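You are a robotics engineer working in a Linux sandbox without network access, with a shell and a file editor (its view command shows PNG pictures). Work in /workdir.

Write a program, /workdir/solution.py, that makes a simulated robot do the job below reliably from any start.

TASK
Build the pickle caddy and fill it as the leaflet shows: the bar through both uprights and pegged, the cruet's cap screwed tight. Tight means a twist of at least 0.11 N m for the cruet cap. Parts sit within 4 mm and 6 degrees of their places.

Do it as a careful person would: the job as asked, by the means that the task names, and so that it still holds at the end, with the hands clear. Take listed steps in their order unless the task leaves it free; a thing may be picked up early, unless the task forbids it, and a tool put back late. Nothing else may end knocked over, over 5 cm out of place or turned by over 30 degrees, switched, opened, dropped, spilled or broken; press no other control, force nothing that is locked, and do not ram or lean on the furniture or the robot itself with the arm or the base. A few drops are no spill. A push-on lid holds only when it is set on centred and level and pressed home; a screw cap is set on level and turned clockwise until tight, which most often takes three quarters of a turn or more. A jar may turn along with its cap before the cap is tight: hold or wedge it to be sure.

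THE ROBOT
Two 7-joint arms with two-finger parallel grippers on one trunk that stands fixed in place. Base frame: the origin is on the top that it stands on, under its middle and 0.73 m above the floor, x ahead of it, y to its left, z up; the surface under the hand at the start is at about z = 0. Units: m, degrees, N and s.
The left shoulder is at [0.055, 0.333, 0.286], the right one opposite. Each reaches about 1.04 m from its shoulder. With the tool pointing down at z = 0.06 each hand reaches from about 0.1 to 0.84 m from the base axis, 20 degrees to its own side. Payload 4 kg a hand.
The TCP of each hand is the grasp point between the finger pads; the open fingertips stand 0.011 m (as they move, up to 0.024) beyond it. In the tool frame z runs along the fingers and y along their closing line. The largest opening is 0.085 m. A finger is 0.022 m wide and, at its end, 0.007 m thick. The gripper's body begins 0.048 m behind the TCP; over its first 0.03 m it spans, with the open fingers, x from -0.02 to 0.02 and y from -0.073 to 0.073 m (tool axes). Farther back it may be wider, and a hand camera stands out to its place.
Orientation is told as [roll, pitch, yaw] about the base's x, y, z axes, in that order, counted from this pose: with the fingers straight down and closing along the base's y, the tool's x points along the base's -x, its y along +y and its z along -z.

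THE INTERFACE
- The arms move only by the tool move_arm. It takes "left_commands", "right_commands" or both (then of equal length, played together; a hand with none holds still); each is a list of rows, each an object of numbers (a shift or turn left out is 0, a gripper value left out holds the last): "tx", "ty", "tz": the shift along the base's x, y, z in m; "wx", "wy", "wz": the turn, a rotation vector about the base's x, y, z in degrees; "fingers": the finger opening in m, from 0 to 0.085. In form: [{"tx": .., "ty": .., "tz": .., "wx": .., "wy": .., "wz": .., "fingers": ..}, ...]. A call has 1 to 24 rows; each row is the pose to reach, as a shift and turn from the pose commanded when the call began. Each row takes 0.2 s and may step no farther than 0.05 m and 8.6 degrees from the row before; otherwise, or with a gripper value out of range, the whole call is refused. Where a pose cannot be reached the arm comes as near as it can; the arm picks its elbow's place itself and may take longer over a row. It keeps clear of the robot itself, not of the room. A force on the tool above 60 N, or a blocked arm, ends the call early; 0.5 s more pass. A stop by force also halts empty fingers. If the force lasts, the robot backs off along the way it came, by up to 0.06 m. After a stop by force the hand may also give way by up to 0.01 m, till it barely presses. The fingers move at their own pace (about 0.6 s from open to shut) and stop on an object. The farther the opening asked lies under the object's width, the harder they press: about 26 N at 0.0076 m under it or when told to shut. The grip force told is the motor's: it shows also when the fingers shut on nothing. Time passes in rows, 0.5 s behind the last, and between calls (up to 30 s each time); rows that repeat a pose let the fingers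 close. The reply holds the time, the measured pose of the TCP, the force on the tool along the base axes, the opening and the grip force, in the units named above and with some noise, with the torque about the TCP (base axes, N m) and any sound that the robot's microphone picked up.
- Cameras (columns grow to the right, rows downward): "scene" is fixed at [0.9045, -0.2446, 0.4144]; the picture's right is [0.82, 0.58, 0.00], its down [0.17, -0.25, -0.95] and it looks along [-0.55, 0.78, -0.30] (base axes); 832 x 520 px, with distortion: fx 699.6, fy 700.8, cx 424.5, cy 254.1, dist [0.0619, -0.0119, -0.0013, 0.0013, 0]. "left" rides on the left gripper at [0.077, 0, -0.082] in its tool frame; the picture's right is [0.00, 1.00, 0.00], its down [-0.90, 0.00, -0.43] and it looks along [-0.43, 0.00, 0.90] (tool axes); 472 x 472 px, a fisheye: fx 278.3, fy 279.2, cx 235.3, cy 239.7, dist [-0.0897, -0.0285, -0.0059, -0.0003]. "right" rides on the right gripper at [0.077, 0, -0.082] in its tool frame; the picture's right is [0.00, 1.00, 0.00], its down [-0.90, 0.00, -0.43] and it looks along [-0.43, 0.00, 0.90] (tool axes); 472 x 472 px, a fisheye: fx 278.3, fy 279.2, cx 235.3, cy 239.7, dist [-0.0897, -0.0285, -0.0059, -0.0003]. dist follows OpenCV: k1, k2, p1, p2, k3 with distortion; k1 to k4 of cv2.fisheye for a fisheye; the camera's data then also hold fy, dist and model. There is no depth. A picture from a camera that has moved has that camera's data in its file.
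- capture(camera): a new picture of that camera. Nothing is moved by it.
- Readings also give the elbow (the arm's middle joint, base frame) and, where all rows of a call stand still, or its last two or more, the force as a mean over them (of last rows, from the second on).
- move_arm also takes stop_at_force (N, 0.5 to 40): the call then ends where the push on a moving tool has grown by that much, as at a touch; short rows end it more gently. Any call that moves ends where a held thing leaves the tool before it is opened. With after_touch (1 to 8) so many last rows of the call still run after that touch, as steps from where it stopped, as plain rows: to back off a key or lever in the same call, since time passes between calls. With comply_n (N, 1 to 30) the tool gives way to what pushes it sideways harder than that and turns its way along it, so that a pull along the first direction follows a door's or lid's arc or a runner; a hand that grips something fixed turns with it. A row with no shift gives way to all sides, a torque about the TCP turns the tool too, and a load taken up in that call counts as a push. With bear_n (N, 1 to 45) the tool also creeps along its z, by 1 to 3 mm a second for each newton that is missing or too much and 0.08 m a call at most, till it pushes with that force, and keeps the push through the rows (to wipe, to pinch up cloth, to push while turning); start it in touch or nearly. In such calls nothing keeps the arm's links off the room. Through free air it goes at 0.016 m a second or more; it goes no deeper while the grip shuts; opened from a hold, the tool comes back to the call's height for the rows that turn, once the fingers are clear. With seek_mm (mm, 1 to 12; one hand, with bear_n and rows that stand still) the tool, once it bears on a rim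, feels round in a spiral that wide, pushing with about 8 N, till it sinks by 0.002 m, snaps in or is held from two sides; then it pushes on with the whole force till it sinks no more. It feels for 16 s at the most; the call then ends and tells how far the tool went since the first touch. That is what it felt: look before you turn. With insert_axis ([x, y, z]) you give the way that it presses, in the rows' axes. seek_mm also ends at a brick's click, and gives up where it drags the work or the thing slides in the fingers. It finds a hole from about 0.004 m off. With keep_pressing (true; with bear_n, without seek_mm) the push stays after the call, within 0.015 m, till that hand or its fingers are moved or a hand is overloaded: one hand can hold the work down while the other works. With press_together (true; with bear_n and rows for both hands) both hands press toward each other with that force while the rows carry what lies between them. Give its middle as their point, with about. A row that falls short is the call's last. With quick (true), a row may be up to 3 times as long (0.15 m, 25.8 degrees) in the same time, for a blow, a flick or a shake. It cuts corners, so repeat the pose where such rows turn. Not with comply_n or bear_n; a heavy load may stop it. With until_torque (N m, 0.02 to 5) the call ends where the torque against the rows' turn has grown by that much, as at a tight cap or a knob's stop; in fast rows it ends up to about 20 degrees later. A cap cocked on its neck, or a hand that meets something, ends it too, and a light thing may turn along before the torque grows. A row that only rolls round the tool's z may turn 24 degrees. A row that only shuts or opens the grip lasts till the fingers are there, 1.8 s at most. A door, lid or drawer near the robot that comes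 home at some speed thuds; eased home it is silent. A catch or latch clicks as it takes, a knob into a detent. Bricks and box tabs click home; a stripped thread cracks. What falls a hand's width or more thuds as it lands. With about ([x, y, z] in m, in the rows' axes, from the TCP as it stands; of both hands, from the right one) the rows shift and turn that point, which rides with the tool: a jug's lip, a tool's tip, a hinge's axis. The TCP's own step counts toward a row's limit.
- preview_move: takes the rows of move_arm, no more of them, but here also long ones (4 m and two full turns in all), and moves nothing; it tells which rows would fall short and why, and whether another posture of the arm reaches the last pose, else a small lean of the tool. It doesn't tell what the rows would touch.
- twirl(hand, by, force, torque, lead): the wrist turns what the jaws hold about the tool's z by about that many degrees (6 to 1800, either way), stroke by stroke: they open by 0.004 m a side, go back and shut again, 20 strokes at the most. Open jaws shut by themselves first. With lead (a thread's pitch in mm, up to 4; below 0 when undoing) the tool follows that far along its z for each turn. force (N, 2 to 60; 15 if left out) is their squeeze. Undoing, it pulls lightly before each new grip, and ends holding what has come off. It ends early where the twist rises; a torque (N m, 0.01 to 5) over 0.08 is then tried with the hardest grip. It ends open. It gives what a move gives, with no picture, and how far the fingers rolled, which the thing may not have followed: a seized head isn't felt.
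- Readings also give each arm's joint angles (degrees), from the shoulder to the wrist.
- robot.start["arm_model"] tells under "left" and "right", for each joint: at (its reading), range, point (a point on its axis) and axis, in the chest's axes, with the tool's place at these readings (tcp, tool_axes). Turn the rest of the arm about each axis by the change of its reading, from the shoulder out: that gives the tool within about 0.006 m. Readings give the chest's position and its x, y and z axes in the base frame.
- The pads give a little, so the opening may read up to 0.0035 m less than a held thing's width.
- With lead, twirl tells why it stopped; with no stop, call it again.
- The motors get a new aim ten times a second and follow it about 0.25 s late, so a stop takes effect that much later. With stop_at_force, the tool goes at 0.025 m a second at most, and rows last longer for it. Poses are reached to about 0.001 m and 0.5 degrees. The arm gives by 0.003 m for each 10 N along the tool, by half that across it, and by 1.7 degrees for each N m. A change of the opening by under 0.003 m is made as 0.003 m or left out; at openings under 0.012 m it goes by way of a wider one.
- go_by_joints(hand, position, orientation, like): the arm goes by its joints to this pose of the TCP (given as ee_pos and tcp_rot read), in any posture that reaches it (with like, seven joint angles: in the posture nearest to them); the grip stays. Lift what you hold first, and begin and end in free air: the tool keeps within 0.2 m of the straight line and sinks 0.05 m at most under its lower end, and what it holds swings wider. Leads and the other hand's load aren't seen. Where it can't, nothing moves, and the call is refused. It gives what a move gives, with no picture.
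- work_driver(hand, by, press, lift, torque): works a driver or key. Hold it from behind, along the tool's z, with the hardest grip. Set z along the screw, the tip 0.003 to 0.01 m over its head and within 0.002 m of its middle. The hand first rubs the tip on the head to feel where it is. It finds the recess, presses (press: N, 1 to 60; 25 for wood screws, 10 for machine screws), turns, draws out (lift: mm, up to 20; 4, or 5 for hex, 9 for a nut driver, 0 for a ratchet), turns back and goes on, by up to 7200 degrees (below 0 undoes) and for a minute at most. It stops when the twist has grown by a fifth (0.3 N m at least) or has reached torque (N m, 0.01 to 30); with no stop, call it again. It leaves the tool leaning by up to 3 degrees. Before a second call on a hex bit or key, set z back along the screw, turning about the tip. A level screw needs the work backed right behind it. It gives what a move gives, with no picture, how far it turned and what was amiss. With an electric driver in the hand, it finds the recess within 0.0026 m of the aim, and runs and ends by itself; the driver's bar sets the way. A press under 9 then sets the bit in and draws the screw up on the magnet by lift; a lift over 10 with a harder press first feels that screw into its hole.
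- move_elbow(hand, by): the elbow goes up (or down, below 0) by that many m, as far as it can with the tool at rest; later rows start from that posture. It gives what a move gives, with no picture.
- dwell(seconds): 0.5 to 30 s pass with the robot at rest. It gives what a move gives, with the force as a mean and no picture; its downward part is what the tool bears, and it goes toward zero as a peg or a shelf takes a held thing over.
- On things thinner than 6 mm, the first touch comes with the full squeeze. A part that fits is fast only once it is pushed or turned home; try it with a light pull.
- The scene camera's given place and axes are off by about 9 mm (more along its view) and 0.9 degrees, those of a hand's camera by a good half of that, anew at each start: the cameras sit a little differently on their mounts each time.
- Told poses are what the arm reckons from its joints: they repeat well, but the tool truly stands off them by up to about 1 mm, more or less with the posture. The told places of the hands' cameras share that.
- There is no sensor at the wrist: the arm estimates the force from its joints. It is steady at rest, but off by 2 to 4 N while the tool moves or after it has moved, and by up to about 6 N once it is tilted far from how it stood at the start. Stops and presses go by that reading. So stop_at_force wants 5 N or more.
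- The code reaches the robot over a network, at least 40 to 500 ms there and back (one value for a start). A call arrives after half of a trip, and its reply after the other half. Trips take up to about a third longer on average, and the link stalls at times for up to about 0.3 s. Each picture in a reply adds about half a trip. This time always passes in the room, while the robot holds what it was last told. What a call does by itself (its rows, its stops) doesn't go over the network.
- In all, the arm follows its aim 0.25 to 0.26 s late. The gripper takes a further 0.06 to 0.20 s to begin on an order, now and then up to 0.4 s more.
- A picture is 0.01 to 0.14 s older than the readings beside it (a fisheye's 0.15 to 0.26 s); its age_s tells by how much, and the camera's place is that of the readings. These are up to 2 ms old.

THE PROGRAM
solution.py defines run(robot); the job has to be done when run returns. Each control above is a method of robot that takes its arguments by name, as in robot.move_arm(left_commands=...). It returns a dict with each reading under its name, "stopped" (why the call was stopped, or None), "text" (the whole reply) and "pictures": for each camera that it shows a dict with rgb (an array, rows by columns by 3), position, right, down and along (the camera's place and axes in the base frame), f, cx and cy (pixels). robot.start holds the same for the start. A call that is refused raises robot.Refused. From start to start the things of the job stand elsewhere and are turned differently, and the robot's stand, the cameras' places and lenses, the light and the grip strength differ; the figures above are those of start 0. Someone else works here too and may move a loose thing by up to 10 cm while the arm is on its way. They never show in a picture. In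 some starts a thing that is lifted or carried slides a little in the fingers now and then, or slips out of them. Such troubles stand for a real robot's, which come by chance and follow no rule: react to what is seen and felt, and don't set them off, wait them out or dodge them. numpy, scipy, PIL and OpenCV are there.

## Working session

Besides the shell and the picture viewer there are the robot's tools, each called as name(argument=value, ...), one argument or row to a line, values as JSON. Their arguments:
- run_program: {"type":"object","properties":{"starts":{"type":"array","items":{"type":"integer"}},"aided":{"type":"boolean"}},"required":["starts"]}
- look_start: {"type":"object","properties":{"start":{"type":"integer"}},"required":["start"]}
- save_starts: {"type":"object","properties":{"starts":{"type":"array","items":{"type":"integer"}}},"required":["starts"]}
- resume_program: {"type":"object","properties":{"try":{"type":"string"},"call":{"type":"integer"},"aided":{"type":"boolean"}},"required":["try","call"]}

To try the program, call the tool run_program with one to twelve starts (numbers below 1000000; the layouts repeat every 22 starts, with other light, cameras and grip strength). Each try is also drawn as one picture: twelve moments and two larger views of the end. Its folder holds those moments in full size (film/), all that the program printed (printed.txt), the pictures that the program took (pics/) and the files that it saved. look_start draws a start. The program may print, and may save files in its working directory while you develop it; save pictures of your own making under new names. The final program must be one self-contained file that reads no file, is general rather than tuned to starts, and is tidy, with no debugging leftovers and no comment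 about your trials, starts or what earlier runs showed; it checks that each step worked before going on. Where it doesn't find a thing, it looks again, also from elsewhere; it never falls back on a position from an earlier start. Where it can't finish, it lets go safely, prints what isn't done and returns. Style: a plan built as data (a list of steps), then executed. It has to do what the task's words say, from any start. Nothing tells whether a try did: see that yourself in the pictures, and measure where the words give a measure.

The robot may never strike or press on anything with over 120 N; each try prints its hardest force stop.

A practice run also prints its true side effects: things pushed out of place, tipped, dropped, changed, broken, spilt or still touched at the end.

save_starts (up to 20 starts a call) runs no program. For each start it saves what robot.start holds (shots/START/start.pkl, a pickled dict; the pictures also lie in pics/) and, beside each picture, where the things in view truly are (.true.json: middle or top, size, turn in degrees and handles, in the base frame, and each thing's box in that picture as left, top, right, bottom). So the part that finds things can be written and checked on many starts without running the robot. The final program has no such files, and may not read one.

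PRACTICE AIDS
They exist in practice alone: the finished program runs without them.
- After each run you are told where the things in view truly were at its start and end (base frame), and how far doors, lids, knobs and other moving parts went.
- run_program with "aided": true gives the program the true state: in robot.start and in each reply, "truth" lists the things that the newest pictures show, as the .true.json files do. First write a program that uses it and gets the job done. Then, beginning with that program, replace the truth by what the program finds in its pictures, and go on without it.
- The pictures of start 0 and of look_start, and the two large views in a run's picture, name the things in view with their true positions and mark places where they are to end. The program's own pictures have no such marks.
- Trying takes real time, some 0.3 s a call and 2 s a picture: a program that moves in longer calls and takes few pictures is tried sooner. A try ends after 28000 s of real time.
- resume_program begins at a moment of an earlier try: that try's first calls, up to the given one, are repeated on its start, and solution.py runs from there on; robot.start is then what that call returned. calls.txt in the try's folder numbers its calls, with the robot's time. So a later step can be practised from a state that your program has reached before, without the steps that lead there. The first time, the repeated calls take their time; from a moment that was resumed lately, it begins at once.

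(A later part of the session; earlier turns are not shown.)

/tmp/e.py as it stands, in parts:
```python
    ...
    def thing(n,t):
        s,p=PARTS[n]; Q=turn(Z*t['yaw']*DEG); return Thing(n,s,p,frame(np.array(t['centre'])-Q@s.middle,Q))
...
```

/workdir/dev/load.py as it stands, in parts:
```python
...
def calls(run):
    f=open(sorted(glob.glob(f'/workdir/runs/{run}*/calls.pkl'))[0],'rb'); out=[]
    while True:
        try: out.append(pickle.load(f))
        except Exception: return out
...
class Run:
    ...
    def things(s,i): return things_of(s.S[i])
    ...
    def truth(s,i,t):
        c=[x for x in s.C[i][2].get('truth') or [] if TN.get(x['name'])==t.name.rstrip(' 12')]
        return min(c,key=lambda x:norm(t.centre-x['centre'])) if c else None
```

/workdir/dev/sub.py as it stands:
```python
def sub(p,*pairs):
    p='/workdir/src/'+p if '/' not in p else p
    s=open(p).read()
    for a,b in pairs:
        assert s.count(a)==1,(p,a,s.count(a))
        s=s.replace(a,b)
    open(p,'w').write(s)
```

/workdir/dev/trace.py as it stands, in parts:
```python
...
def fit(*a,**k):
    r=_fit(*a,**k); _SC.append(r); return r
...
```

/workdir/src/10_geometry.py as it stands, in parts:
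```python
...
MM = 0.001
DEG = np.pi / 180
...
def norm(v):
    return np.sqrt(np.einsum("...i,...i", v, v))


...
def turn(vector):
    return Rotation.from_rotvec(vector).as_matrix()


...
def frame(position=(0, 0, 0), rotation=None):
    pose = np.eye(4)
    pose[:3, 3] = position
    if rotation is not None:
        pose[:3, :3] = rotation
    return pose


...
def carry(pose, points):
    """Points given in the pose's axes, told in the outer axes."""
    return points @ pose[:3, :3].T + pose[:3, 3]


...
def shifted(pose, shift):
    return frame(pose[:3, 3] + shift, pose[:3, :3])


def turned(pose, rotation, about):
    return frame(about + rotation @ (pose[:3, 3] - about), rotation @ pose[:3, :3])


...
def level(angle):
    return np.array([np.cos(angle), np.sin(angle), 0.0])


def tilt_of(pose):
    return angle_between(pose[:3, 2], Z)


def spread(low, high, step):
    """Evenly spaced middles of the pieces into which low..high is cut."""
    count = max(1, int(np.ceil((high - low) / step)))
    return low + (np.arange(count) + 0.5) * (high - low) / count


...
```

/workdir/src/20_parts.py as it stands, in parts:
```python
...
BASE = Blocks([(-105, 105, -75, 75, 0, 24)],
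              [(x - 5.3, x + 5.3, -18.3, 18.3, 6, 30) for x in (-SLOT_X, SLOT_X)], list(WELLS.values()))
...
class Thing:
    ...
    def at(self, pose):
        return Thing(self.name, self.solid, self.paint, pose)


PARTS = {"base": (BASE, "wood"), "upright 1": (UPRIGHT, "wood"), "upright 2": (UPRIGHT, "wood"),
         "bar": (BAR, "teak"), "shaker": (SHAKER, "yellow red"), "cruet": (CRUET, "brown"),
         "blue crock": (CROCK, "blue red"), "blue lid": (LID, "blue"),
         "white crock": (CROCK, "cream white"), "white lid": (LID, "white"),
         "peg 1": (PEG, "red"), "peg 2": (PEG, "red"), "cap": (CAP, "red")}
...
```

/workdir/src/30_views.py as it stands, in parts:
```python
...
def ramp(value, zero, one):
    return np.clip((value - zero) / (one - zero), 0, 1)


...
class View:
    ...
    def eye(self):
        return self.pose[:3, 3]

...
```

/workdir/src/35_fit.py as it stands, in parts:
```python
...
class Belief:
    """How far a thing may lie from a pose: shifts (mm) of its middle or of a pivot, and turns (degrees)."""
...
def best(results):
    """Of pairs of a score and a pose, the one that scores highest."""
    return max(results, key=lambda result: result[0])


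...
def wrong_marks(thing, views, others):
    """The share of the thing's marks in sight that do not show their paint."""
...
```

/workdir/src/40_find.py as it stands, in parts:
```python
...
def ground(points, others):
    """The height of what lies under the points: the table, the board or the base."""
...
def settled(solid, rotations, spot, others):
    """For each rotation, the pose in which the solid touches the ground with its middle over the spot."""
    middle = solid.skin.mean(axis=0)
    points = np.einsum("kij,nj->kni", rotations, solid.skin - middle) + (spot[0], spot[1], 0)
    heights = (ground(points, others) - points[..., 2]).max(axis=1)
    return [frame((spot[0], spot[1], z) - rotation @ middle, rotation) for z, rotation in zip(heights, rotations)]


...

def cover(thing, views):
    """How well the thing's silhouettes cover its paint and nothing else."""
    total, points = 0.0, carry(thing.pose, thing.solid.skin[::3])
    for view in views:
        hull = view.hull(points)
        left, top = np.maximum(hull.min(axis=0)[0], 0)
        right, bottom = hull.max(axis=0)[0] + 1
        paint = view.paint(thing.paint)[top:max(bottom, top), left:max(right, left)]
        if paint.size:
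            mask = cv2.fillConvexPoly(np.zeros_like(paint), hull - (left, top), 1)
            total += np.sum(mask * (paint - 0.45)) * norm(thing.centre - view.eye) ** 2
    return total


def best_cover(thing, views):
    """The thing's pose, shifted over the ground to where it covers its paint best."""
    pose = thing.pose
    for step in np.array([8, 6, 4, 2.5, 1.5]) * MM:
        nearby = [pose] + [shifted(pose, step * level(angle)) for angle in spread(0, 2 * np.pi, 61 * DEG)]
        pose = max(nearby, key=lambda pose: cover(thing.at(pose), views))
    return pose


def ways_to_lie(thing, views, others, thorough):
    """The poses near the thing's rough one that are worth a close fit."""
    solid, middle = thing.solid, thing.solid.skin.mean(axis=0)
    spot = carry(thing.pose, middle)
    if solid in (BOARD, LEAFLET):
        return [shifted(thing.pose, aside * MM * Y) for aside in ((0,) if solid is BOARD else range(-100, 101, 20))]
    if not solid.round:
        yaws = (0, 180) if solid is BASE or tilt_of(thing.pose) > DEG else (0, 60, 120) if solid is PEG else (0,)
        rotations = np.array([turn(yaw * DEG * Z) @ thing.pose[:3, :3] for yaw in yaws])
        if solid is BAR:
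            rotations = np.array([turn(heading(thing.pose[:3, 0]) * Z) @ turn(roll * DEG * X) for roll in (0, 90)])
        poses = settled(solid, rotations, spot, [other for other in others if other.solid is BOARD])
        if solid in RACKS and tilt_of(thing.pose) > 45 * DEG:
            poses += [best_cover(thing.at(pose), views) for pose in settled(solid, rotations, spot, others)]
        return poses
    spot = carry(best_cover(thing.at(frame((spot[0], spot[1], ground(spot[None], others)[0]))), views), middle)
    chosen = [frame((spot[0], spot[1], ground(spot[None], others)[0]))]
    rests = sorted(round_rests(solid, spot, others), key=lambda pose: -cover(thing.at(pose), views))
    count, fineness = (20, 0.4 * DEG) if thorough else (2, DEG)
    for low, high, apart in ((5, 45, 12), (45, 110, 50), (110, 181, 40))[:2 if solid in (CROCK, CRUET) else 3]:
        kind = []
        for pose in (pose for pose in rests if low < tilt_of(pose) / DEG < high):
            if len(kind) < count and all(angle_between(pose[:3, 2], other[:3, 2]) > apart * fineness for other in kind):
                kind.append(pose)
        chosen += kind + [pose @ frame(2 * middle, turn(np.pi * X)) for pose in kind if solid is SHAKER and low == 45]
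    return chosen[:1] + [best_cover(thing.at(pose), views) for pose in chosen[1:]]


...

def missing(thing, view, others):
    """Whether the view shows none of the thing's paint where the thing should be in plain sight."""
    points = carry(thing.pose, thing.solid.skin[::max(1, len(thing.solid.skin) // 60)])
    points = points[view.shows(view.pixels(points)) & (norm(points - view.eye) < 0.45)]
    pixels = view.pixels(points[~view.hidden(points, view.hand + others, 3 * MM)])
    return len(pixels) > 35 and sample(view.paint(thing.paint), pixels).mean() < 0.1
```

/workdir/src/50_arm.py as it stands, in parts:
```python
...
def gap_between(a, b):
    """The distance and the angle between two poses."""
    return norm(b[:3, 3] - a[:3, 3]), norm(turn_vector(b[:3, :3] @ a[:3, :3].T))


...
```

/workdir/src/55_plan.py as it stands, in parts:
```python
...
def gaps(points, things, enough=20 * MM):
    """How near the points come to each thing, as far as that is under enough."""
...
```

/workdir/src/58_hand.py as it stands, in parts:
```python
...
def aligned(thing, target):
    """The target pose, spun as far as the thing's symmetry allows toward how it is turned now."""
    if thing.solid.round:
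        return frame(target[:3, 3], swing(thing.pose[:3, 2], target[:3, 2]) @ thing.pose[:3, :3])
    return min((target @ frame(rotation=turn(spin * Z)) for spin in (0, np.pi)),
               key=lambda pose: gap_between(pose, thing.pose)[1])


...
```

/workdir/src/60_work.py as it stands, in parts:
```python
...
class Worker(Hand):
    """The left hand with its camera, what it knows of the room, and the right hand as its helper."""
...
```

```bash
cd /workdir && cat src/30_views.py && sed -n 1,140p src/10_geometry.py
```

```text
# ---------------------------------------------------------------- pictures

def ramp(value, zero, one):
    return np.clip((value - zero) / (one - zero), 0, 1)


def band(value, a, b, c, d):
    return ramp(value, a, b) * ramp(value, d, c)


PAINTS = {
    "red": lambda hue, sat, light: band(hue, -22, -12, 9, 14) * ramp(sat, 0.35, 0.55) * ramp(light, 0.12, 0.25),
    "brown": lambda hue, sat, light: band(hue, 2, 9, 28, 36) * ramp(sat, 0.2, 0.36) * band(light, 0.04, 0.1, 0.75, 0.95),
    "teak": lambda hue, sat, light: band(hue, 8, 14, 30, 35) * ramp(sat, 0.28, 0.42) * ramp(light, 0.15, 0.3),
    "wood": lambda hue, sat, light: band(hue, 24, 31, 62, 72) * band(sat, 0.1, 0.2, 0.74, 0.86) * ramp(light, 0.2, 0.35),
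    "yellow": lambda hue, sat, light: band(hue, 28, 36, 60, 70) * ramp(sat, 0.58, 0.72) * ramp(light, 0.15, 0.3),
    "blue": lambda hue, sat, light: band(hue, -165, -152, -122, -108) * ramp(sat, 0.25, 0.42) * ramp(light, 0.05, 0.12),
    "cream": lambda hue, sat, light: band(hue, 10, 28, 65, 90) * band(sat, 0.03, 0.07, 0.26, 0.34) * ramp(light, 0.3, 0.5),
    "white": lambda hue, sat, light: ramp(sat, 0.18, 0.11) * ramp(light, 0.85, 1.2),
    "grey": lambda hue, sat, light: ramp(sat, 0.4, 0.25),
    "dark": lambda hue, sat, light: ramp(light, 0.45, 0.25),
    "black": lambda hue, sat, light: ramp(sat, 0.45, 0.3) * ramp(light, 0.75, 0.55),
}


class Mount:
    """How the hand camera truly sits, against where it is told to sit."""

    def __init__(self):
        self.offset = np.eye(4)


class View:
    """One picture of the hand camera."""

    def __init__(self, picture, tool, opening, mount):
        axes = Rotation.from_matrix(np.array([picture["right"], picture["down"], picture["along"]]).T)
        self.told, self.mount, self.tool = frame(picture["position"], axes.as_matrix()), mount, tool
        self.focal = np.array([picture["f"], picture["fy"]])
        self.middle = np.array([picture["cx"], picture["cy"]])
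        self.lens = np.r_[1, picture["dist"]]
        boxes = hand_boxes(opening)
        self.hand = [Thing("hand", Blocks(part, outlined=False), pose=tool)
                     for part in (boxes[0:4:2], boxes[1:4:2], boxes[4:14:2], boxes[5:14:2], boxes[14:15])]
        self.rgb = np.asarray(picture["rgb"], np.uint8)
        smooth = cv2.GaussianBlur(self.rgb.astype(np.float32), (0, 0), 0.7)
        smooth = smooth / self._table_colour(smooth)
        hue, sat, light = cv2.split(cv2.cvtColor(smooth, cv2.COLOR_RGB2HSV))
        self.tones = (hue + 180) % 360 - 180, sat, light
        red, green, blue = cv2.split(smooth)
        self.shades = cv2.merge([(red + green + blue) / 3, 0.8 * (red - green), 0.6 * (green - blue)])
        self._paints = {}
        self.past_hand = np.ones(self.rgb.shape[:2], np.float32)
        for box in boxes[:15]:
            corners = np.array(list(itertools.product(*np.reshape(box, (3, 2))))) * MM
            cv2.fillConvexPoly(self.past_hand, self.hull(carry(tool, corners)), 0)
        self.past_hand = cv2.erode(self.past_hand, np.ones((15, 15)))

    @staticmethod
    def _table_colour(image):
        pixels = image[:image.shape[0] * 2 // 3:3, ::3].reshape(-1, 3)
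        top = pixels.max(axis=1)
        grey = pixels[(top - pixels.min(axis=1) < 0.2 * top) & (top > 110) & (top < 250)]
        if len(grey) < 100:
            return np.full(3, 200, np.float32)
        cast = np.median(grey / grey.mean(axis=1, keepdims=True), axis=0)
        return (cast * max(160, np.percentile(grey.mean(axis=1), 65))).astype(np.float32)

    @property
    def pose(self):
        return self.told @ self.mount.offset

    @property
    def eye(self):
        return self.pose[:3, 3]

    def paint(self, names):
        """For each pixel, how well its colour suits one of those paints."""
        if names not in self._paints:
            suits = np.max([PAINTS[name](*self.tones) for name in names.split()], axis=0)
            self._paints[names] = suits.astype(np.float32)
        return self._paints[names]

    def _bend(self, angle):
        return angle * np.polynomial.polynomial.polyval(angle * angle, self.lens)

    def lens_pixels(self, seen):
        off_axis = np.maximum(np.hypot(seen[..., 0], seen[..., 1]), 1e-9)
        angle = np.arctan2(off_axis, seen[..., 2])
        bent = self._bend(np.minimum(angle, 1.15)) + np.maximum(angle - 1.15, 0)
        return seen[..., :2] * (bent / off_axis)[..., None] * self.focal + self.middle

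    def pixels(self, points):
        return self.lens_pixels(local(self.pose, points))

    def hull(self, points):
        return cv2.convexHull(np.rint(self.pixels(points)).astype(np.int32))

    def rays(self, pixels):
        flat = (np.asarray(pixels, float) - self.middle) / self.focal
        angles = np.linspace(0, 1.15, 200)
        angle = np.interp(norm(flat), self._bend(angles), angles)[..., None]
        return np.concatenate([unit(flat) * np.sin(angle), np.cos(angle)], axis=-1) @ self.pose[:3, :3].T

    def table_x(self):
        """For each pixel, the x at which its ray meets the table's level."""
        rays = self.rays(np.indices(self.rgb.shape[1::-1]).T)
        return self.eye[0] - rays[..., 0] * self.eye[2] / np.minimum(rays[..., 2], -0.05)

    def shows(self, pixels):
        size = np.array(self.rgb.shape[1::-1])
        return np.all((pixels > 4) & (pixels < size - 5), axis=-1) & (norm((pixels - self.middle) / self.focal) < 0.88)

    def hidden(self, points, things, margin=0.0):
        """Which points lie behind one of the things, or within the margin of doing so."""
        result = np.zeros(len(points), bool)
        for thing in things:
            starts, eye = local(thing.pose, points), local(thing.pose, self.eye)
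            result |= thing.solid.cuts(starts, unit(eye - starts), MM + 2 * margin, norm(eye - starts), 0.15 * MM - margin)
        return result


def sample(image, pixels):
    """The image's values at an array of pixel positions."""
    flat = np.asarray(pixels, np.float32).reshape(-1, pixels.shape[-2], 2)
    values = cv2.remap(image, flat, None, cv2.INTER_LINEAR, borderMode=cv2.BORDER_REPLICATE)
    return values.reshape(pixels.shape[:-1] + image.shape[2:])


"""Builds the pickle caddy with the left arm and fills it as its leaflet shows.

The parts are found by fitting their known shapes to pictures of the hand camera. The job is
the list PLAN at the end of this file; each step is planned, carried out and checked in turn.
Lengths are in metres and angles in radians, but for tables that say otherwise.
"""
import functools
import itertools
from dataclasses import dataclass, field, replace

import cv2
import numpy as np
from scipy.spatial.transform import Rotation

MM = 0.001
DEG = np.pi / 180
X, Y, Z = np.eye(3)


class Trouble(Exception):
    """An attempt at a step did not work out."""


# ---------------------------------------------------------------- geometry

def norm(v):
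    return np.sqrt(np.einsum("...i,...i", v, v))


def unit(v):
    v = np.asarray(v, float)
    return v / np.maximum(norm(v)[..., None], 1e-12)


def turn(vector):
    return Rotation.from_rotvec(vector).as_matrix()


def turn_vector(rotation):
    return Rotation.from_matrix(rotation).as_rotvec()


def swing(a, b):
    """The smallest rotation that takes direction a to direction b."""
    axis = np.cross(a, b)
    if norm(axis) < 1e-9:
        axis = np.cross(a, X if abs(a[0]) < 0.9 else Y)
    return turn(unit(axis) * angle_between(a, b))


def angle_between(a, b):
    return np.arctan2(norm(np.cross(a, b)), np.dot(a, b))


def wrap(angle):
    return (angle + np.pi) % (2 * np.pi) - np.pi


def frame(position=(0, 0, 0), rotation=None):
    pose = np.eye(4)
    pose[:3, 3] = position
    if rotation is not None:
        pose[:3, :3] = rotation
    return pose


def inverse(pose):
    return frame(-pose[:3, 3] @ pose[:3, :3], pose[:3, :3].T)


def carry(pose, points):
    """Points given in the pose's axes, told in the outer axes."""
    return points @ pose[:3, :3].T + pose[:3, 3]


def local(pose, points):
    """Points given in the outer axes, told in the pose's axes."""
    return (points - pose[:3, 3]) @ pose[:3, :3]


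def shifted(pose, shift):
    return frame(pose[:3, 3] + shift, pose[:3, :3])


def turned(pose, rotation, about):
    return frame(about + rotation @ (pose[:3, 3] - about), rotation @ pose[:3, :3])


def heading(direction):
    return np.arctan2(direction[1], direction[0])


def level(angle):
    return np.array([np.cos(angle), np.sin(angle), 0.0])


def tilt_of(pose):
    return angle_between(pose[:3, 2], Z)


def spread(low, high, step):
    """Evenly spaced middles of the pieces into which low..high is cut."""
    count = max(1, int(np.ceil((high - low) / step)))
    return low + (np.arange(count) + 0.5) * (high - low) / count


# ---------------------------------------------------------------- solids

class Solid:
    """A shape with a bounding box (low, high), a signed distance, skin points and edges."""
    low = high = skin = None
    round = False

    @property
    def middle(self):
        return (self.low + self.high) / 2

    @property
    def radius(self):
        return norm(self.high - self.low) / 2

    def cuts(self, starts, directions, near, far, depth=0.15 * MM):
        """Which rays pass through the solid between the distances near and far."""
        slopes = np.where(np.abs(directions) < 1e-9, 1e-9, directions)
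        a, b = (self.low + depth - starts) / slopes, (self.high - depth - starts) / slopes
        enter = np.maximum(np.minimum(a, b).max(axis=1), near)
        leave = np.minimum(np.maximum(a, b).min(axis=1), far)
        hit = leave > enter
        if hit.any():
            steps = enter[hit, None] + (leave - enter)[hit, None] * spread(0, 1, 1 / 24)
            points = starts[hit, None] + steps[..., None] * directions[hit, None]
            hit[hit] = self.distance(points).min(axis=1) < -depth
        return hit


class Lathe(Solid):
    """A solid of revolution about z; its profile (radius, height in mm) runs from foot to top."""
    round = True
    CELL, BORDER = 0.25 * MM, 10 * MM
```

```bash
cd /workdir && cat dev/trace.py
```

```text
# ---- dev only: tracing
import pickle as _pk, time as _tm, traceback as _tb, os as _os
_TN={'caddy base':'base','white pickle crock':'white crock','blue pickle crock':'blue crock','soy cruet':'cruet','chilli shaker':'shaker','caddy upright':'upright','locking peg':'peg','carrying bar':'bar','white crock lid':'white lid','blue crock lid':'blue lid','cruet cap':'cap'}
def _r(v,k=1000,n=1): return '('+' '.join('%.*f'%(n,x*k) for x in v)+')'
class Rec:
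    def __init__(s,robot):
        s.r=robot; s.start=robot.start; s.Refused=robot.Refused; s.f=open('log.txt','a'); s.p=open('calls.pkl','ab'); s.n=0; s.truth=[]; s.t=robot.start['t']; s.w=None; s.o=open('states.pkl','ab')
        _pk.dump(('start',{},robot.start),s.p)
    def say(s,*a): print(*a,file=s.f,flush=True)
    def __getattr__(s,name):
        def call(**kw):
            s.n+=1
            try: r=getattr(s.r,name)(**kw)
            except s.Refused as e:
                s.say('#%d'%s.n,name,'REFUSED',e); _pk.dump((name,kw,str(e)),s.p); raise
            _pk.dump((name,kw,r),s.p); s.p.flush()
            if name=='capture':
                s.truth=r.get('truth') or []
                _pk.dump((s.n,_state(s.w)),s.o); s.o.flush()
            opt=' '.join('%s=%s'%(k[:6],np.round(v,3).tolist()) for k,v in kw.items() if not k.endswith('commands') and not isinstance(v,str) and k!='insert_axis')
            rows=kw.get('left_commands') or kw.get('right_commands') or []
            extra=[l for l in r['text'].split('\n') if l.strip() and not l.startswith(('left_','right_','t:','chest','left joints','right joints'))]
            if 'left_ee_pos' in r:
                s.t=r['t']; h='right' if 'right_commands' in kw else 'left'; extra=[l for l in extra if not l.startswith('stops so')]
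                s.say('  #%d'%s.n,name[:4]+' R'*(h=='right'),len(rows),opt,'t%.0f'%r['t'],_r(r[h+'_ee_pos']),_r(r[h+'_tcp_rot'],1),'F'+_r(r[h+'_wrist_force'],1),'T'+_r(r[h+'_torque'],1,2),'op%.1f'%(r[h+'_opening']*1000),_r(r[h+'_joint angles'],1,0),extra or '')
            else: s.say('  #%d'%s.n,name[:4])
            return r
        return call
    def vs(s,t):
        if t.pose is None: return t.name+' none'
        out='%s %s T%.1f'%(t.name,_r(t.centre),tilt_of(t.pose)/DEG)
        c=[x for x in s.truth if _TN.get(x['name'])==t.name.rstrip(' 12')]
        if c:
            x=min(c,key=lambda x:norm(t.centre-x['centre']))
            out+=' err%s trueT%d'%(_r(t.centre-x['centre']),x['tilt'])
            if not t.solid.round: out+=' yawerr%.1f'%(wrap(2*(heading(t.pose[:3,0])-x['yaw']*DEG))/2/DEG)
        return out
def _state(w):
    return dict(things={k:(t.name,t.pose) for k,t in w.things.items()},seats=w.seats,mount=w.mount.offset,taken_from=w.taken_from,load=w.load and w.load.name,grip=w.grip and tuple(w.grip.__dict__.values()),in_hand=w.in_hand)
def _restore(w,st):
    w.helper.arm.note(w.robot.start)
    for k,(n,p) in st['things'].items():
        so,pa=PARTS[n] if n in PARTS else ({'table':TABLE,'column':COLUMN,'board':BOARD,'leaflet':LEAFLET_STAND}.get(n) or RACKS[PARTS[k[8:]][0]],'black')
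        w.things[k]=Thing(n,so,pa,np.array(p))
    w.seats={k:np.array(v) for k,v in st['seats'].items()}; w.mount.offset=np.array(st['mount'])
    w.taken_from=st.get('taken_from'); w.as_taken=st['in_hand'] and np.array(st['in_hand'])
    w.load=st['load'] and w.things[st['load']]; w.grip=st['grip'] and Grip(*st['grip']); w.in_hand=None if st['in_hand'] is None else np.array(st['in_hand'])
_SC=[]
_fit=fit
def fit(*a,**k):
    r=_fit(*a,**k); _SC.append(r); return r
def _wrap(name,after=None,before=None):
    meth=hasattr(Worker,name); f=getattr(Worker,name) if meth else globals()[name]
    def g(w,*a,**k):
        R=w.robot; t0=_tm.process_time(); n0=len(_SC)
        if before: R.say(name.upper(),before(w,R,*a))
        r=f(w,*a,**k)
        if after: R.say(name.upper(),after(w,R,r,*a),'sc'+_r(_SC[n0:][-6:],100,0),'cpu%.0f'%(_tm.process_time()-t0))
        return r
    if meth: setattr(Worker,name,g)
    else: globals()[name]=g
_wrap('survey',lambda w,R,r:'\n    '.join(R.vs(t) for t in w.things.values() if t.name in PARTS or t.name in('table','leaflet','board')))
_wrap('locate',lambda w,R,r,t,v:'%.2f '%r+R.vs(t))
_wrap('take',lambda w,R,r,t,h,v:R.vs(t),lambda w,R,t,h,v:'%s cost%.1f grip%s tilt%.0f roll%.0f>%.0f'%(t.name,h.cost,np.round(h.grip.point).tolist(),180-tilt_of(h.take)/DEG,polar(h.take)[3]/DEG,polar(h.leave)[3]/DEG))
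_wrap('see_base',lambda w,R,r,v:R.vs(w.base))
_wrap('see_load',lambda w,R,r,v:'%s slide%.1f '%(r,w.slide*1000)+R.vs(w.load)+' inhand'+_r(w.in_hand[:3,3])+_r(w.in_hand[:3,2],57.3))
_wrap('see_bar',lambda w,R,r,v:R.vs(w.things['bar'])+' seat'+_r(w.seats['bar'][:3,3]))
_wrap('find_resting_bar',lambda w,R,r:R.vs(w.things['bar'])+' seat'+_r(w.seats['bar'][:3,3]))
_wrap('insert',lambda w,R,r,s:'height %.1f'%((w.load.pose[2,3]-s.seat(w)[2,3])*1000))
_wrap('is_seated',lambda w,R,r,s,v:str(r)+' '+R.vs(w.things[s.part]))
_wrap('find_base',None,lambda w,R:'')
_wrap('turn_cap',lambda w,R,r,s,a,*b:'twist %.3f angle %.0f '%(r,a/DEG)+str([(x['yaw'],x['centre'][2],x['tilt']) for x in R.truth if x['name'] in('cruet cap','soy cruet')]))
_wrap('enter_window',lambda w,R,r,d,f:'%s tip %.1f'%(r,tip_place(w,d)*1000))
_wrap('slide_bar',lambda w,R,r,d,f:'tip %.1f '%(tip_place(w,d)*1000)+R.vs(w.load))
_wrap('get_help',lambda w,R,r,t:str(r)+' '+R.vs(t))
_wrap('set_right',None,lambda w,R,t,v,*a:t.name)
_wrap('recover',None,lambda w,R:'')
_wrap('find_strays',None,lambda w,R:str(w.strays))
_carry_out=carry_out
def carry_out(w,step,*a):
    R=w.robot; R.say('==== STEP',step.part,'call',R.n,'t%.0f'%R.t); _pk.dump((('step',step.part,R.n),_state(w)),R.o); R.o.flush()
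    ok=_carry_out(w,step,*a); R.say('==== DONE' if ok else '==== FAILED',step.part,'t%.0f'%R.t); return ok
_init=Worker.__init__
def _init2(w,robot): _init(w,robot); robot.w=w
Worker.__init__=_init2
_Tinit=Trouble.__init__
_ROBOT=[]
def _Tinit2(e,m): _Tinit(e,m); _ROBOT and _ROBOT[0].say('!!!! TROUBLE',m)
Trouble.__init__=_Tinit2
_run=run
def _main(robot): _run(robot)
def run(robot):
    robot=Rec(robot); _ROBOT.append(robot)
    try: _main(robot)
    except Exception: robot.say(_tb.format_exc()); print(_tb.format_exc()[-600:])
    if robot.w: _pk.dump((('step','end',robot.n),_state(robot.w)),robot.o); robot.o.flush()
```

```bash
cd /workdir/dev && export OMP_NUM_THREADS=1 OPENBLAS_NUM_THREADS=1 && sed -n 140,260p ../src/10_geometry.py && python3 - <<'EOF'
from sub import sub
sub('40_find.py',
('''def cover(thing, views):
    """How well the thing's silhouettes cover its paint and nothing else."""
    total, points = 0.0, carry(thing.pose, thing.solid.skin[::3])
    for view in views:
        hull = view.hull(points)
        left, top = np.maximum(hull.min(axis=0)[0], 0)
        right, bottom = hull.max(axis=0)[0] + 1
        paint = view.paint(thing.paint)[top:max(bottom, top), left:max(right, left)]
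        if paint.size:
            mask = cv2.fillConvexPoly(np.zeros_like(paint), hull - (left, top), 1)
            total += np.sum(mask * (paint - 0.45)) * norm(thing.centre - view.eye) ** 2
    return total


def best_cover(thing, views):
    """The thing's pose, shifted over the ground to where it covers its paint best."""
    pose = thing.pose
    for step in np.array([8, 6, 4, 2.5, 1.5]) * MM:
        nearby = [pose] + [shifted(pose, step * level(angle)) for angle in spread(0, 2 * np.pi, 61 * DEG)]
        pose = max(nearby, key=lambda pose: cover(thing.at(pose), views))
    return pose
''','''class Cover:
    """Tells for a pose how well a thing's silhouettes cover its paint and nothing else."""

    def __init__(self, thing, views, others):
        self.thing, self.views, self.images = thing, views, []
        for view in views:
            paint, distance = view.paint(thing.paint), norm(thing.centre - view.eye)
            image = (paint - 0.45) * view.past_hand
            for other in others:
                if other.name in PARTS and (other.centre - view.eye) @ view.pose[:3, 2] > 30 * MM:
                    within = cv2.fillConvexPoly(np.zeros_like(paint), view.hull(carry(other.pose, other.solid.skin)), 1) > 0
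                    if within.any() and paint[within].mean() > 0.5:
                        image[within] = 0
            self.images.append(image * distance ** 2)

    def __call__(self, pose):
        total, points = 0.0, carry(pose, self.thing.solid.skin[::3])
        for view, image in zip(self.views, self.images):
            hull = view.hull(points)
            left, top = np.maximum(hull.min(axis=0)[0], 0)
            right, bottom = hull.max(axis=0)[0] + 1
            patch = image[top:max(bottom, top), left:max(right, left)]
            if patch.size:
                total += np.sum(patch * cv2.fillConvexPoly(np.zeros_like(patch), hull - (left, top), 1))
        return total

    def slid(self, pose):
        """The pose, shifted over the ground to where it covers best."""
        for step in np.array([8, 6, 4, 2.5, 1.5]) * MM:
            pose = max([pose] + [shifted(pose, step * level(way)) for way in spread(0, 2 * np.pi, 61 * DEG)], key=self)
        return pose

    def freed(self, pose):
        """The pose, shifted and turned in any way to where it covers best."""
        solid, score = self.thing.solid, self(pose)
        for step in np.array([12, 12, 8, 8, 8, 5, 5, 5, 3, 3, 3, 2, 2]) * MM:
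            for way in np.vstack([np.eye(6), -np.eye(6)]) * step:
                trial = shifted(turned(pose, turn(way[3:] / solid.radius), carry(pose, solid.middle)), way[:3])
                score, pose = best([(score, pose), (self(trial), trial)])
        return pose
'''),
('''    if not solid.round:
        yaws = (0, 180) if solid is BASE''','''    cover = Cover(thing, views, others)
    if not solid.round:
        yaws = (0, 180) if solid is BASE'''),
('''[best_cover(thing.at(pose), views) for pose in settled(solid, rotations, spot, others)]''','''[cover.slid(pose) for pose in settled(solid, rotations, spot, others)]'''),
('''carry(best_cover(thing.at(frame((spot[0], spot[1], ground(spot[None], others)[0]))), views), middle)''','''carry(cover.slid(frame((spot[0], spot[1], ground(spot[None], others)[0]))), middle)'''),
('''key=lambda pose: -cover(thing.at(pose), views))''','''key=cover, reverse=True)'''),
('''[best_cover(thing.at(pose), views) for pose in chosen[1:]]''','''[cover.slid(pose) for pose in chosen[1:]]'''),
('''def missing(''','''def tumbled(thing, views, others):
    """Fits a thing that may lean on anything and be turned in any way; tells how well that went, and the pose."""
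    solid, cover, starts, results = thing.solid, Cover(thing, views, others), [], []
    centre = carry(cover.freed(thing.pose), solid.middle)
    poses = [frame(centre - rotation @ solid.middle, rotation) for rotation in Rotation.random(600, 0).as_matrix()]
    for pose in [thing.pose] + sorted(poses, key=cover, reverse=True):
        if len(starts) < 24 and all(gap_between(aligned(thing.at(pose), other), pose)[1] > 25 * DEG for other in starts):
            starts.append(pose)
    for pose in starts:
        trial = thing.at(cover.freed(pose))
        score = fit(trial, views, Belief(trial.pose, (8, 8, 8), (15, 15, 15)), others, (8, 6, 4, 2.5, 2))
        unfounded = abs(gaps(carry(trial.pose, solid.skin), others).min())
        results.append((score - 0.25 * wrong_marks(trial, views, others) - 0.3 * ramp(unfounded, 2 * MM, 10 * MM), trial.pose))
    return best(results)


def missing('''))
EOF
cat > t12.py <<'EOF'
from load import *
def test(run,calls,name):
    R=Run(run); V=[R.view(c) for c in calls]; T=R.things(calls[0]); t=T[name]; others=[o for o in T.values() if o is not t]
    w=Worker.__new__(Worker); w.things=T; w.failed_takes=[]; w.seats={}; w.load=None
    tr=R.truth(calls[0],t); t0=time.time()
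    s,p=tumbled(t,V,others); x=t.at(p)
    print(run,name,'score %.2f'%s,'err',np.round((x.centre-tr['centre'])*1e3,1),'tilt %.1f'%(tilt_of(p)/DEG),'true',tr['tilt'],'%.1fs'%(time.time()-t0))
if __name__=='__main__':
    test('026_start15',[252,255],'blue crock')
    test('026_start15',[246,249],'blue crock')
    test('026_start15',[145,148],'upright 2')
    test('026_start15',[87,90],'upright 2')
    test('026_start26',[78,81],'upright 2')
    test('026_start11',[274,277],'cap')
    test('026_start15',[211,214],'blue crock')
EOF
python3 t12.py
```

```text
    def __init__(self, profile):
        self.profile = np.array(profile, float) * MM
        radius, height = self.profile.max(axis=0)
        self.low, self.high = np.array([-radius, -radius, 0]), np.array([radius, radius, height])
        runs = np.diff(self.profile, axis=0)
        self.normals = unit(np.c_[runs[:, 1], -runs[:, 0]])
        self.table = self._distance_table(radius, height)
        rings = [a + t * run for a, run in zip(self.profile, runs)
                 for t in np.r_[0, spread(0, 1, 5 * MM / norm(run))]]
        self.skin = np.vstack([self._ring(r, z, 5 * MM)[0] for r, z in rings])

    def _distance_table(self, radius, height):
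        r, z = np.meshgrid(np.arange(0, radius + self.BORDER, self.CELL),
                           np.arange(-self.BORDER, height + self.BORDER, self.CELL), indexing="ij")
        grid = np.stack([r, z], axis=-1)
        nearest, inside = np.full(r.shape, np.inf), np.zeros(r.shape, bool)
        for a, b in zip(self.profile, self.profile[1:]):
            t = np.clip((grid - a) @ (b - a) / ((b - a) @ (b - a)), 0, 1)
            nearest = np.minimum(nearest, norm(grid - a - t[..., None] * (b - a)))
            if a[1] != b[1]:
                crossing = a[0] + (z - a[1]) * (b[0] - a[0]) / (b[1] - a[1])
                inside ^= ((a[1] > z) != (b[1] > z)) & (r < crossing)
        return np.where(inside, -nearest, nearest)

    @staticmethod
    def _ring(r, z, step):
        angles = spread(0, 2 * np.pi, min(step / max(r, MM), 30 * DEG))
        outward = np.c_[np.cos(angles), np.sin(angles), 0 * angles]
        return r * outward + z * Z, outward

    def distance(self, points):
        r = np.hypot(points[..., 0], points[..., 1]) / self.CELL
        z = (points[..., 2] + self.BORDER) / self.CELL
        i, j = np.minimum(r, self.table.shape[0] - 1), np.clip(z, 0, self.table.shape[1] - 1)
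        beyond = np.hypot(r - i, z - j) * self.CELL
        near = self.table[np.rint(i).astype(int), np.rint(j).astype(int)]
        return np.where(beyond > 0, np.maximum(near + 0.7 * beyond, beyond + self.BORDER * 0.9), near)

    def edges(self, eye, step):
        """Points and tangents of the rims and outlines that face the eye."""
        points, tangents = [], []
        for (r, z), before, after in zip(self.profile[1:-1], self.normals, self.normals[1:]):
            if before[0] * after[1] - before[1] * after[0] <= 0:
                continue
            ring, outward = self._ring(r, z, step)
            sight = np.c_[np.sum((eye - ring) * outward, axis=1), eye[2] - ring[:, 2]]
            first, second = sight @ before > 0, sight @ after > 0
            keep = (first | second) if before @ after < 0.6 else (first != second)
            points.append(ring[keep])
            tangents.append(np.cross(Z, outward[keep]))
        for a, b, (out, up) in zip(self.profile, self.profile[1:], self.normals):
            grazing = (a[0] - up * (eye[2] - a[1]) / max(out, 1e-6)) / max(norm(eye[:2]), 1e-6)
            if out < 0.1 or abs(grazing) >= 1:
                continue
            along = a + spread(0, 1, step / norm(b - a))[:, None] * (b - a)
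            for side in (-1, 1):
                outward = level(heading(eye) + side * np.arccos(grazing))
                points.append(along[:, :1] * outward + along[:, 1:] * Z)
                tangents.append(np.tile(unit((b - a)[0] * outward + (b - a)[1] * Z), (len(along), 1)))
        return np.vstack(points), np.vstack(tangents)


def box_distance(points, low, high):
    gap = np.maximum(low - points, points - high)
    return np.sqrt(np.square(np.maximum(gap, 0)).sum(axis=-1)) + np.minimum(gap.max(axis=-1), 0)


class Blocks(Solid):
    """Boxes (x0, x1, y0, y1, z0, z1) less box holes and upright bores (x, y, r, floor), in mm."""

    def __init__(self, boxes, holes=(), bores=(), outlined=True):
        self.boxes = [np.reshape(b, (3, 2)).T * MM for b in boxes]
        self.holes = [np.reshape(b, (3, 2)).T * MM for b in holes]
        self.bores = np.reshape(bores, (-1, 4)) * MM
        self.low = np.min([b[0] for b in self.boxes], axis=0)
        self.high = np.max([b[1] for b in self.boxes], axis=0)
        if outlined:
            self.lines = self._outer_edges()
            self.skin = self._skin()

    def distance(self, points):
        d = np.min([box_distance(points, *b) for b in self.boxes], axis=0)
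        for hole in self.holes:
            d = np.maximum(d, -box_distance(points, *hole))
        for x, y, r, floor in self.bores:
            wall = r - np.hypot(points[..., 0] - x, points[..., 1] - y)
            d = np.maximum(d, np.minimum(wall, points[..., 2] - floor))
        return d

    def _outer_edges(self):
        points, tangents = [], []
        holes = [np.clip(hole, self.low, self.high) for hole in self.holes]
        for box, axis, i, j in itertools.product(self.boxes + holes, range(3), (0, 1), (0, 1)):
            u, v = (axis + 1) % 3, (axis + 2) % 3
            line = np.zeros((len(spread(*box[:, axis], MM)), 3))
            line[:, axis], line[:, u], line[:, v] = spread(*box[:, axis], MM), box[i, u], box[j, v]
            filled = sum(self.distance(line + 0.2 * MM * (a * np.eye(3)[u] + b * np.eye(3)[v])) < 0
                         for a in (-1, 1) for b in (-1, 1))
            points.append(line[filled == 1])
            tangents.append(np.tile(np.eye(3)[axis], (len(points[-1]), 1)))
        for x, y, r, _ in self.bores:
            ring, outward = Lathe._ring(r, self.high[2], MM)
            points.append(ring + (x, y, 0))
            tangents.append(np.cross(Z, outward))
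        return np.vstack(points), np.vstack(tangents)

    def _skin(self):
        step = max(4 * MM, self.radius / 14)
        points = [self.lines[0][::int(step / MM)]]
        for box, axis, side in itertools.product(self.boxes, range(3), (0, 1)):
            ticks = [box[side:side + 1, k] if k == axis else spread(*box[:, k], step) for k in range(3)]
            face = np.array(list(itertools.product(*ticks)))
            points.append(face[np.abs(self.distance(face)) < 1e-6])
        return np.vstack(points)

    def edges(self, eye, step):
        every = max(1, int(round(step / MM)))
        return self.lines[0][every // 2::every], self.lines[1][every // 2::every]


026_start15 blue crock score 0.83 err [-0.5  0.8  0.5] tilt 155.1 true 26 2.4s
026_start15 blue crock score 0.80 err [-0.9  0.8 -0.2] tilt 24.2 true 26 1.9s
026_start15 upright 2 score 0.67 err [-0.8 -1.8 17.3] tilt 172.9 true 6 5.8s
026_start15 upright 2 score 0.69 err [-1.5  0.9 -2.2] tilt 85.8 true 86 6.8s
026_start26 upright 2 score 0.48 err [-36.1 -95.9   0.3] tilt 170.0 true 0 3.3s
026_start11 cap score 0.73 err [-0.2  0.  -1.3] tilt 41.9 true 36 1.9s
026_start15 blue crock score 0.64 err [-0.4  0.8 -0.8] tilt 17.7 true 17 2.2s
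```

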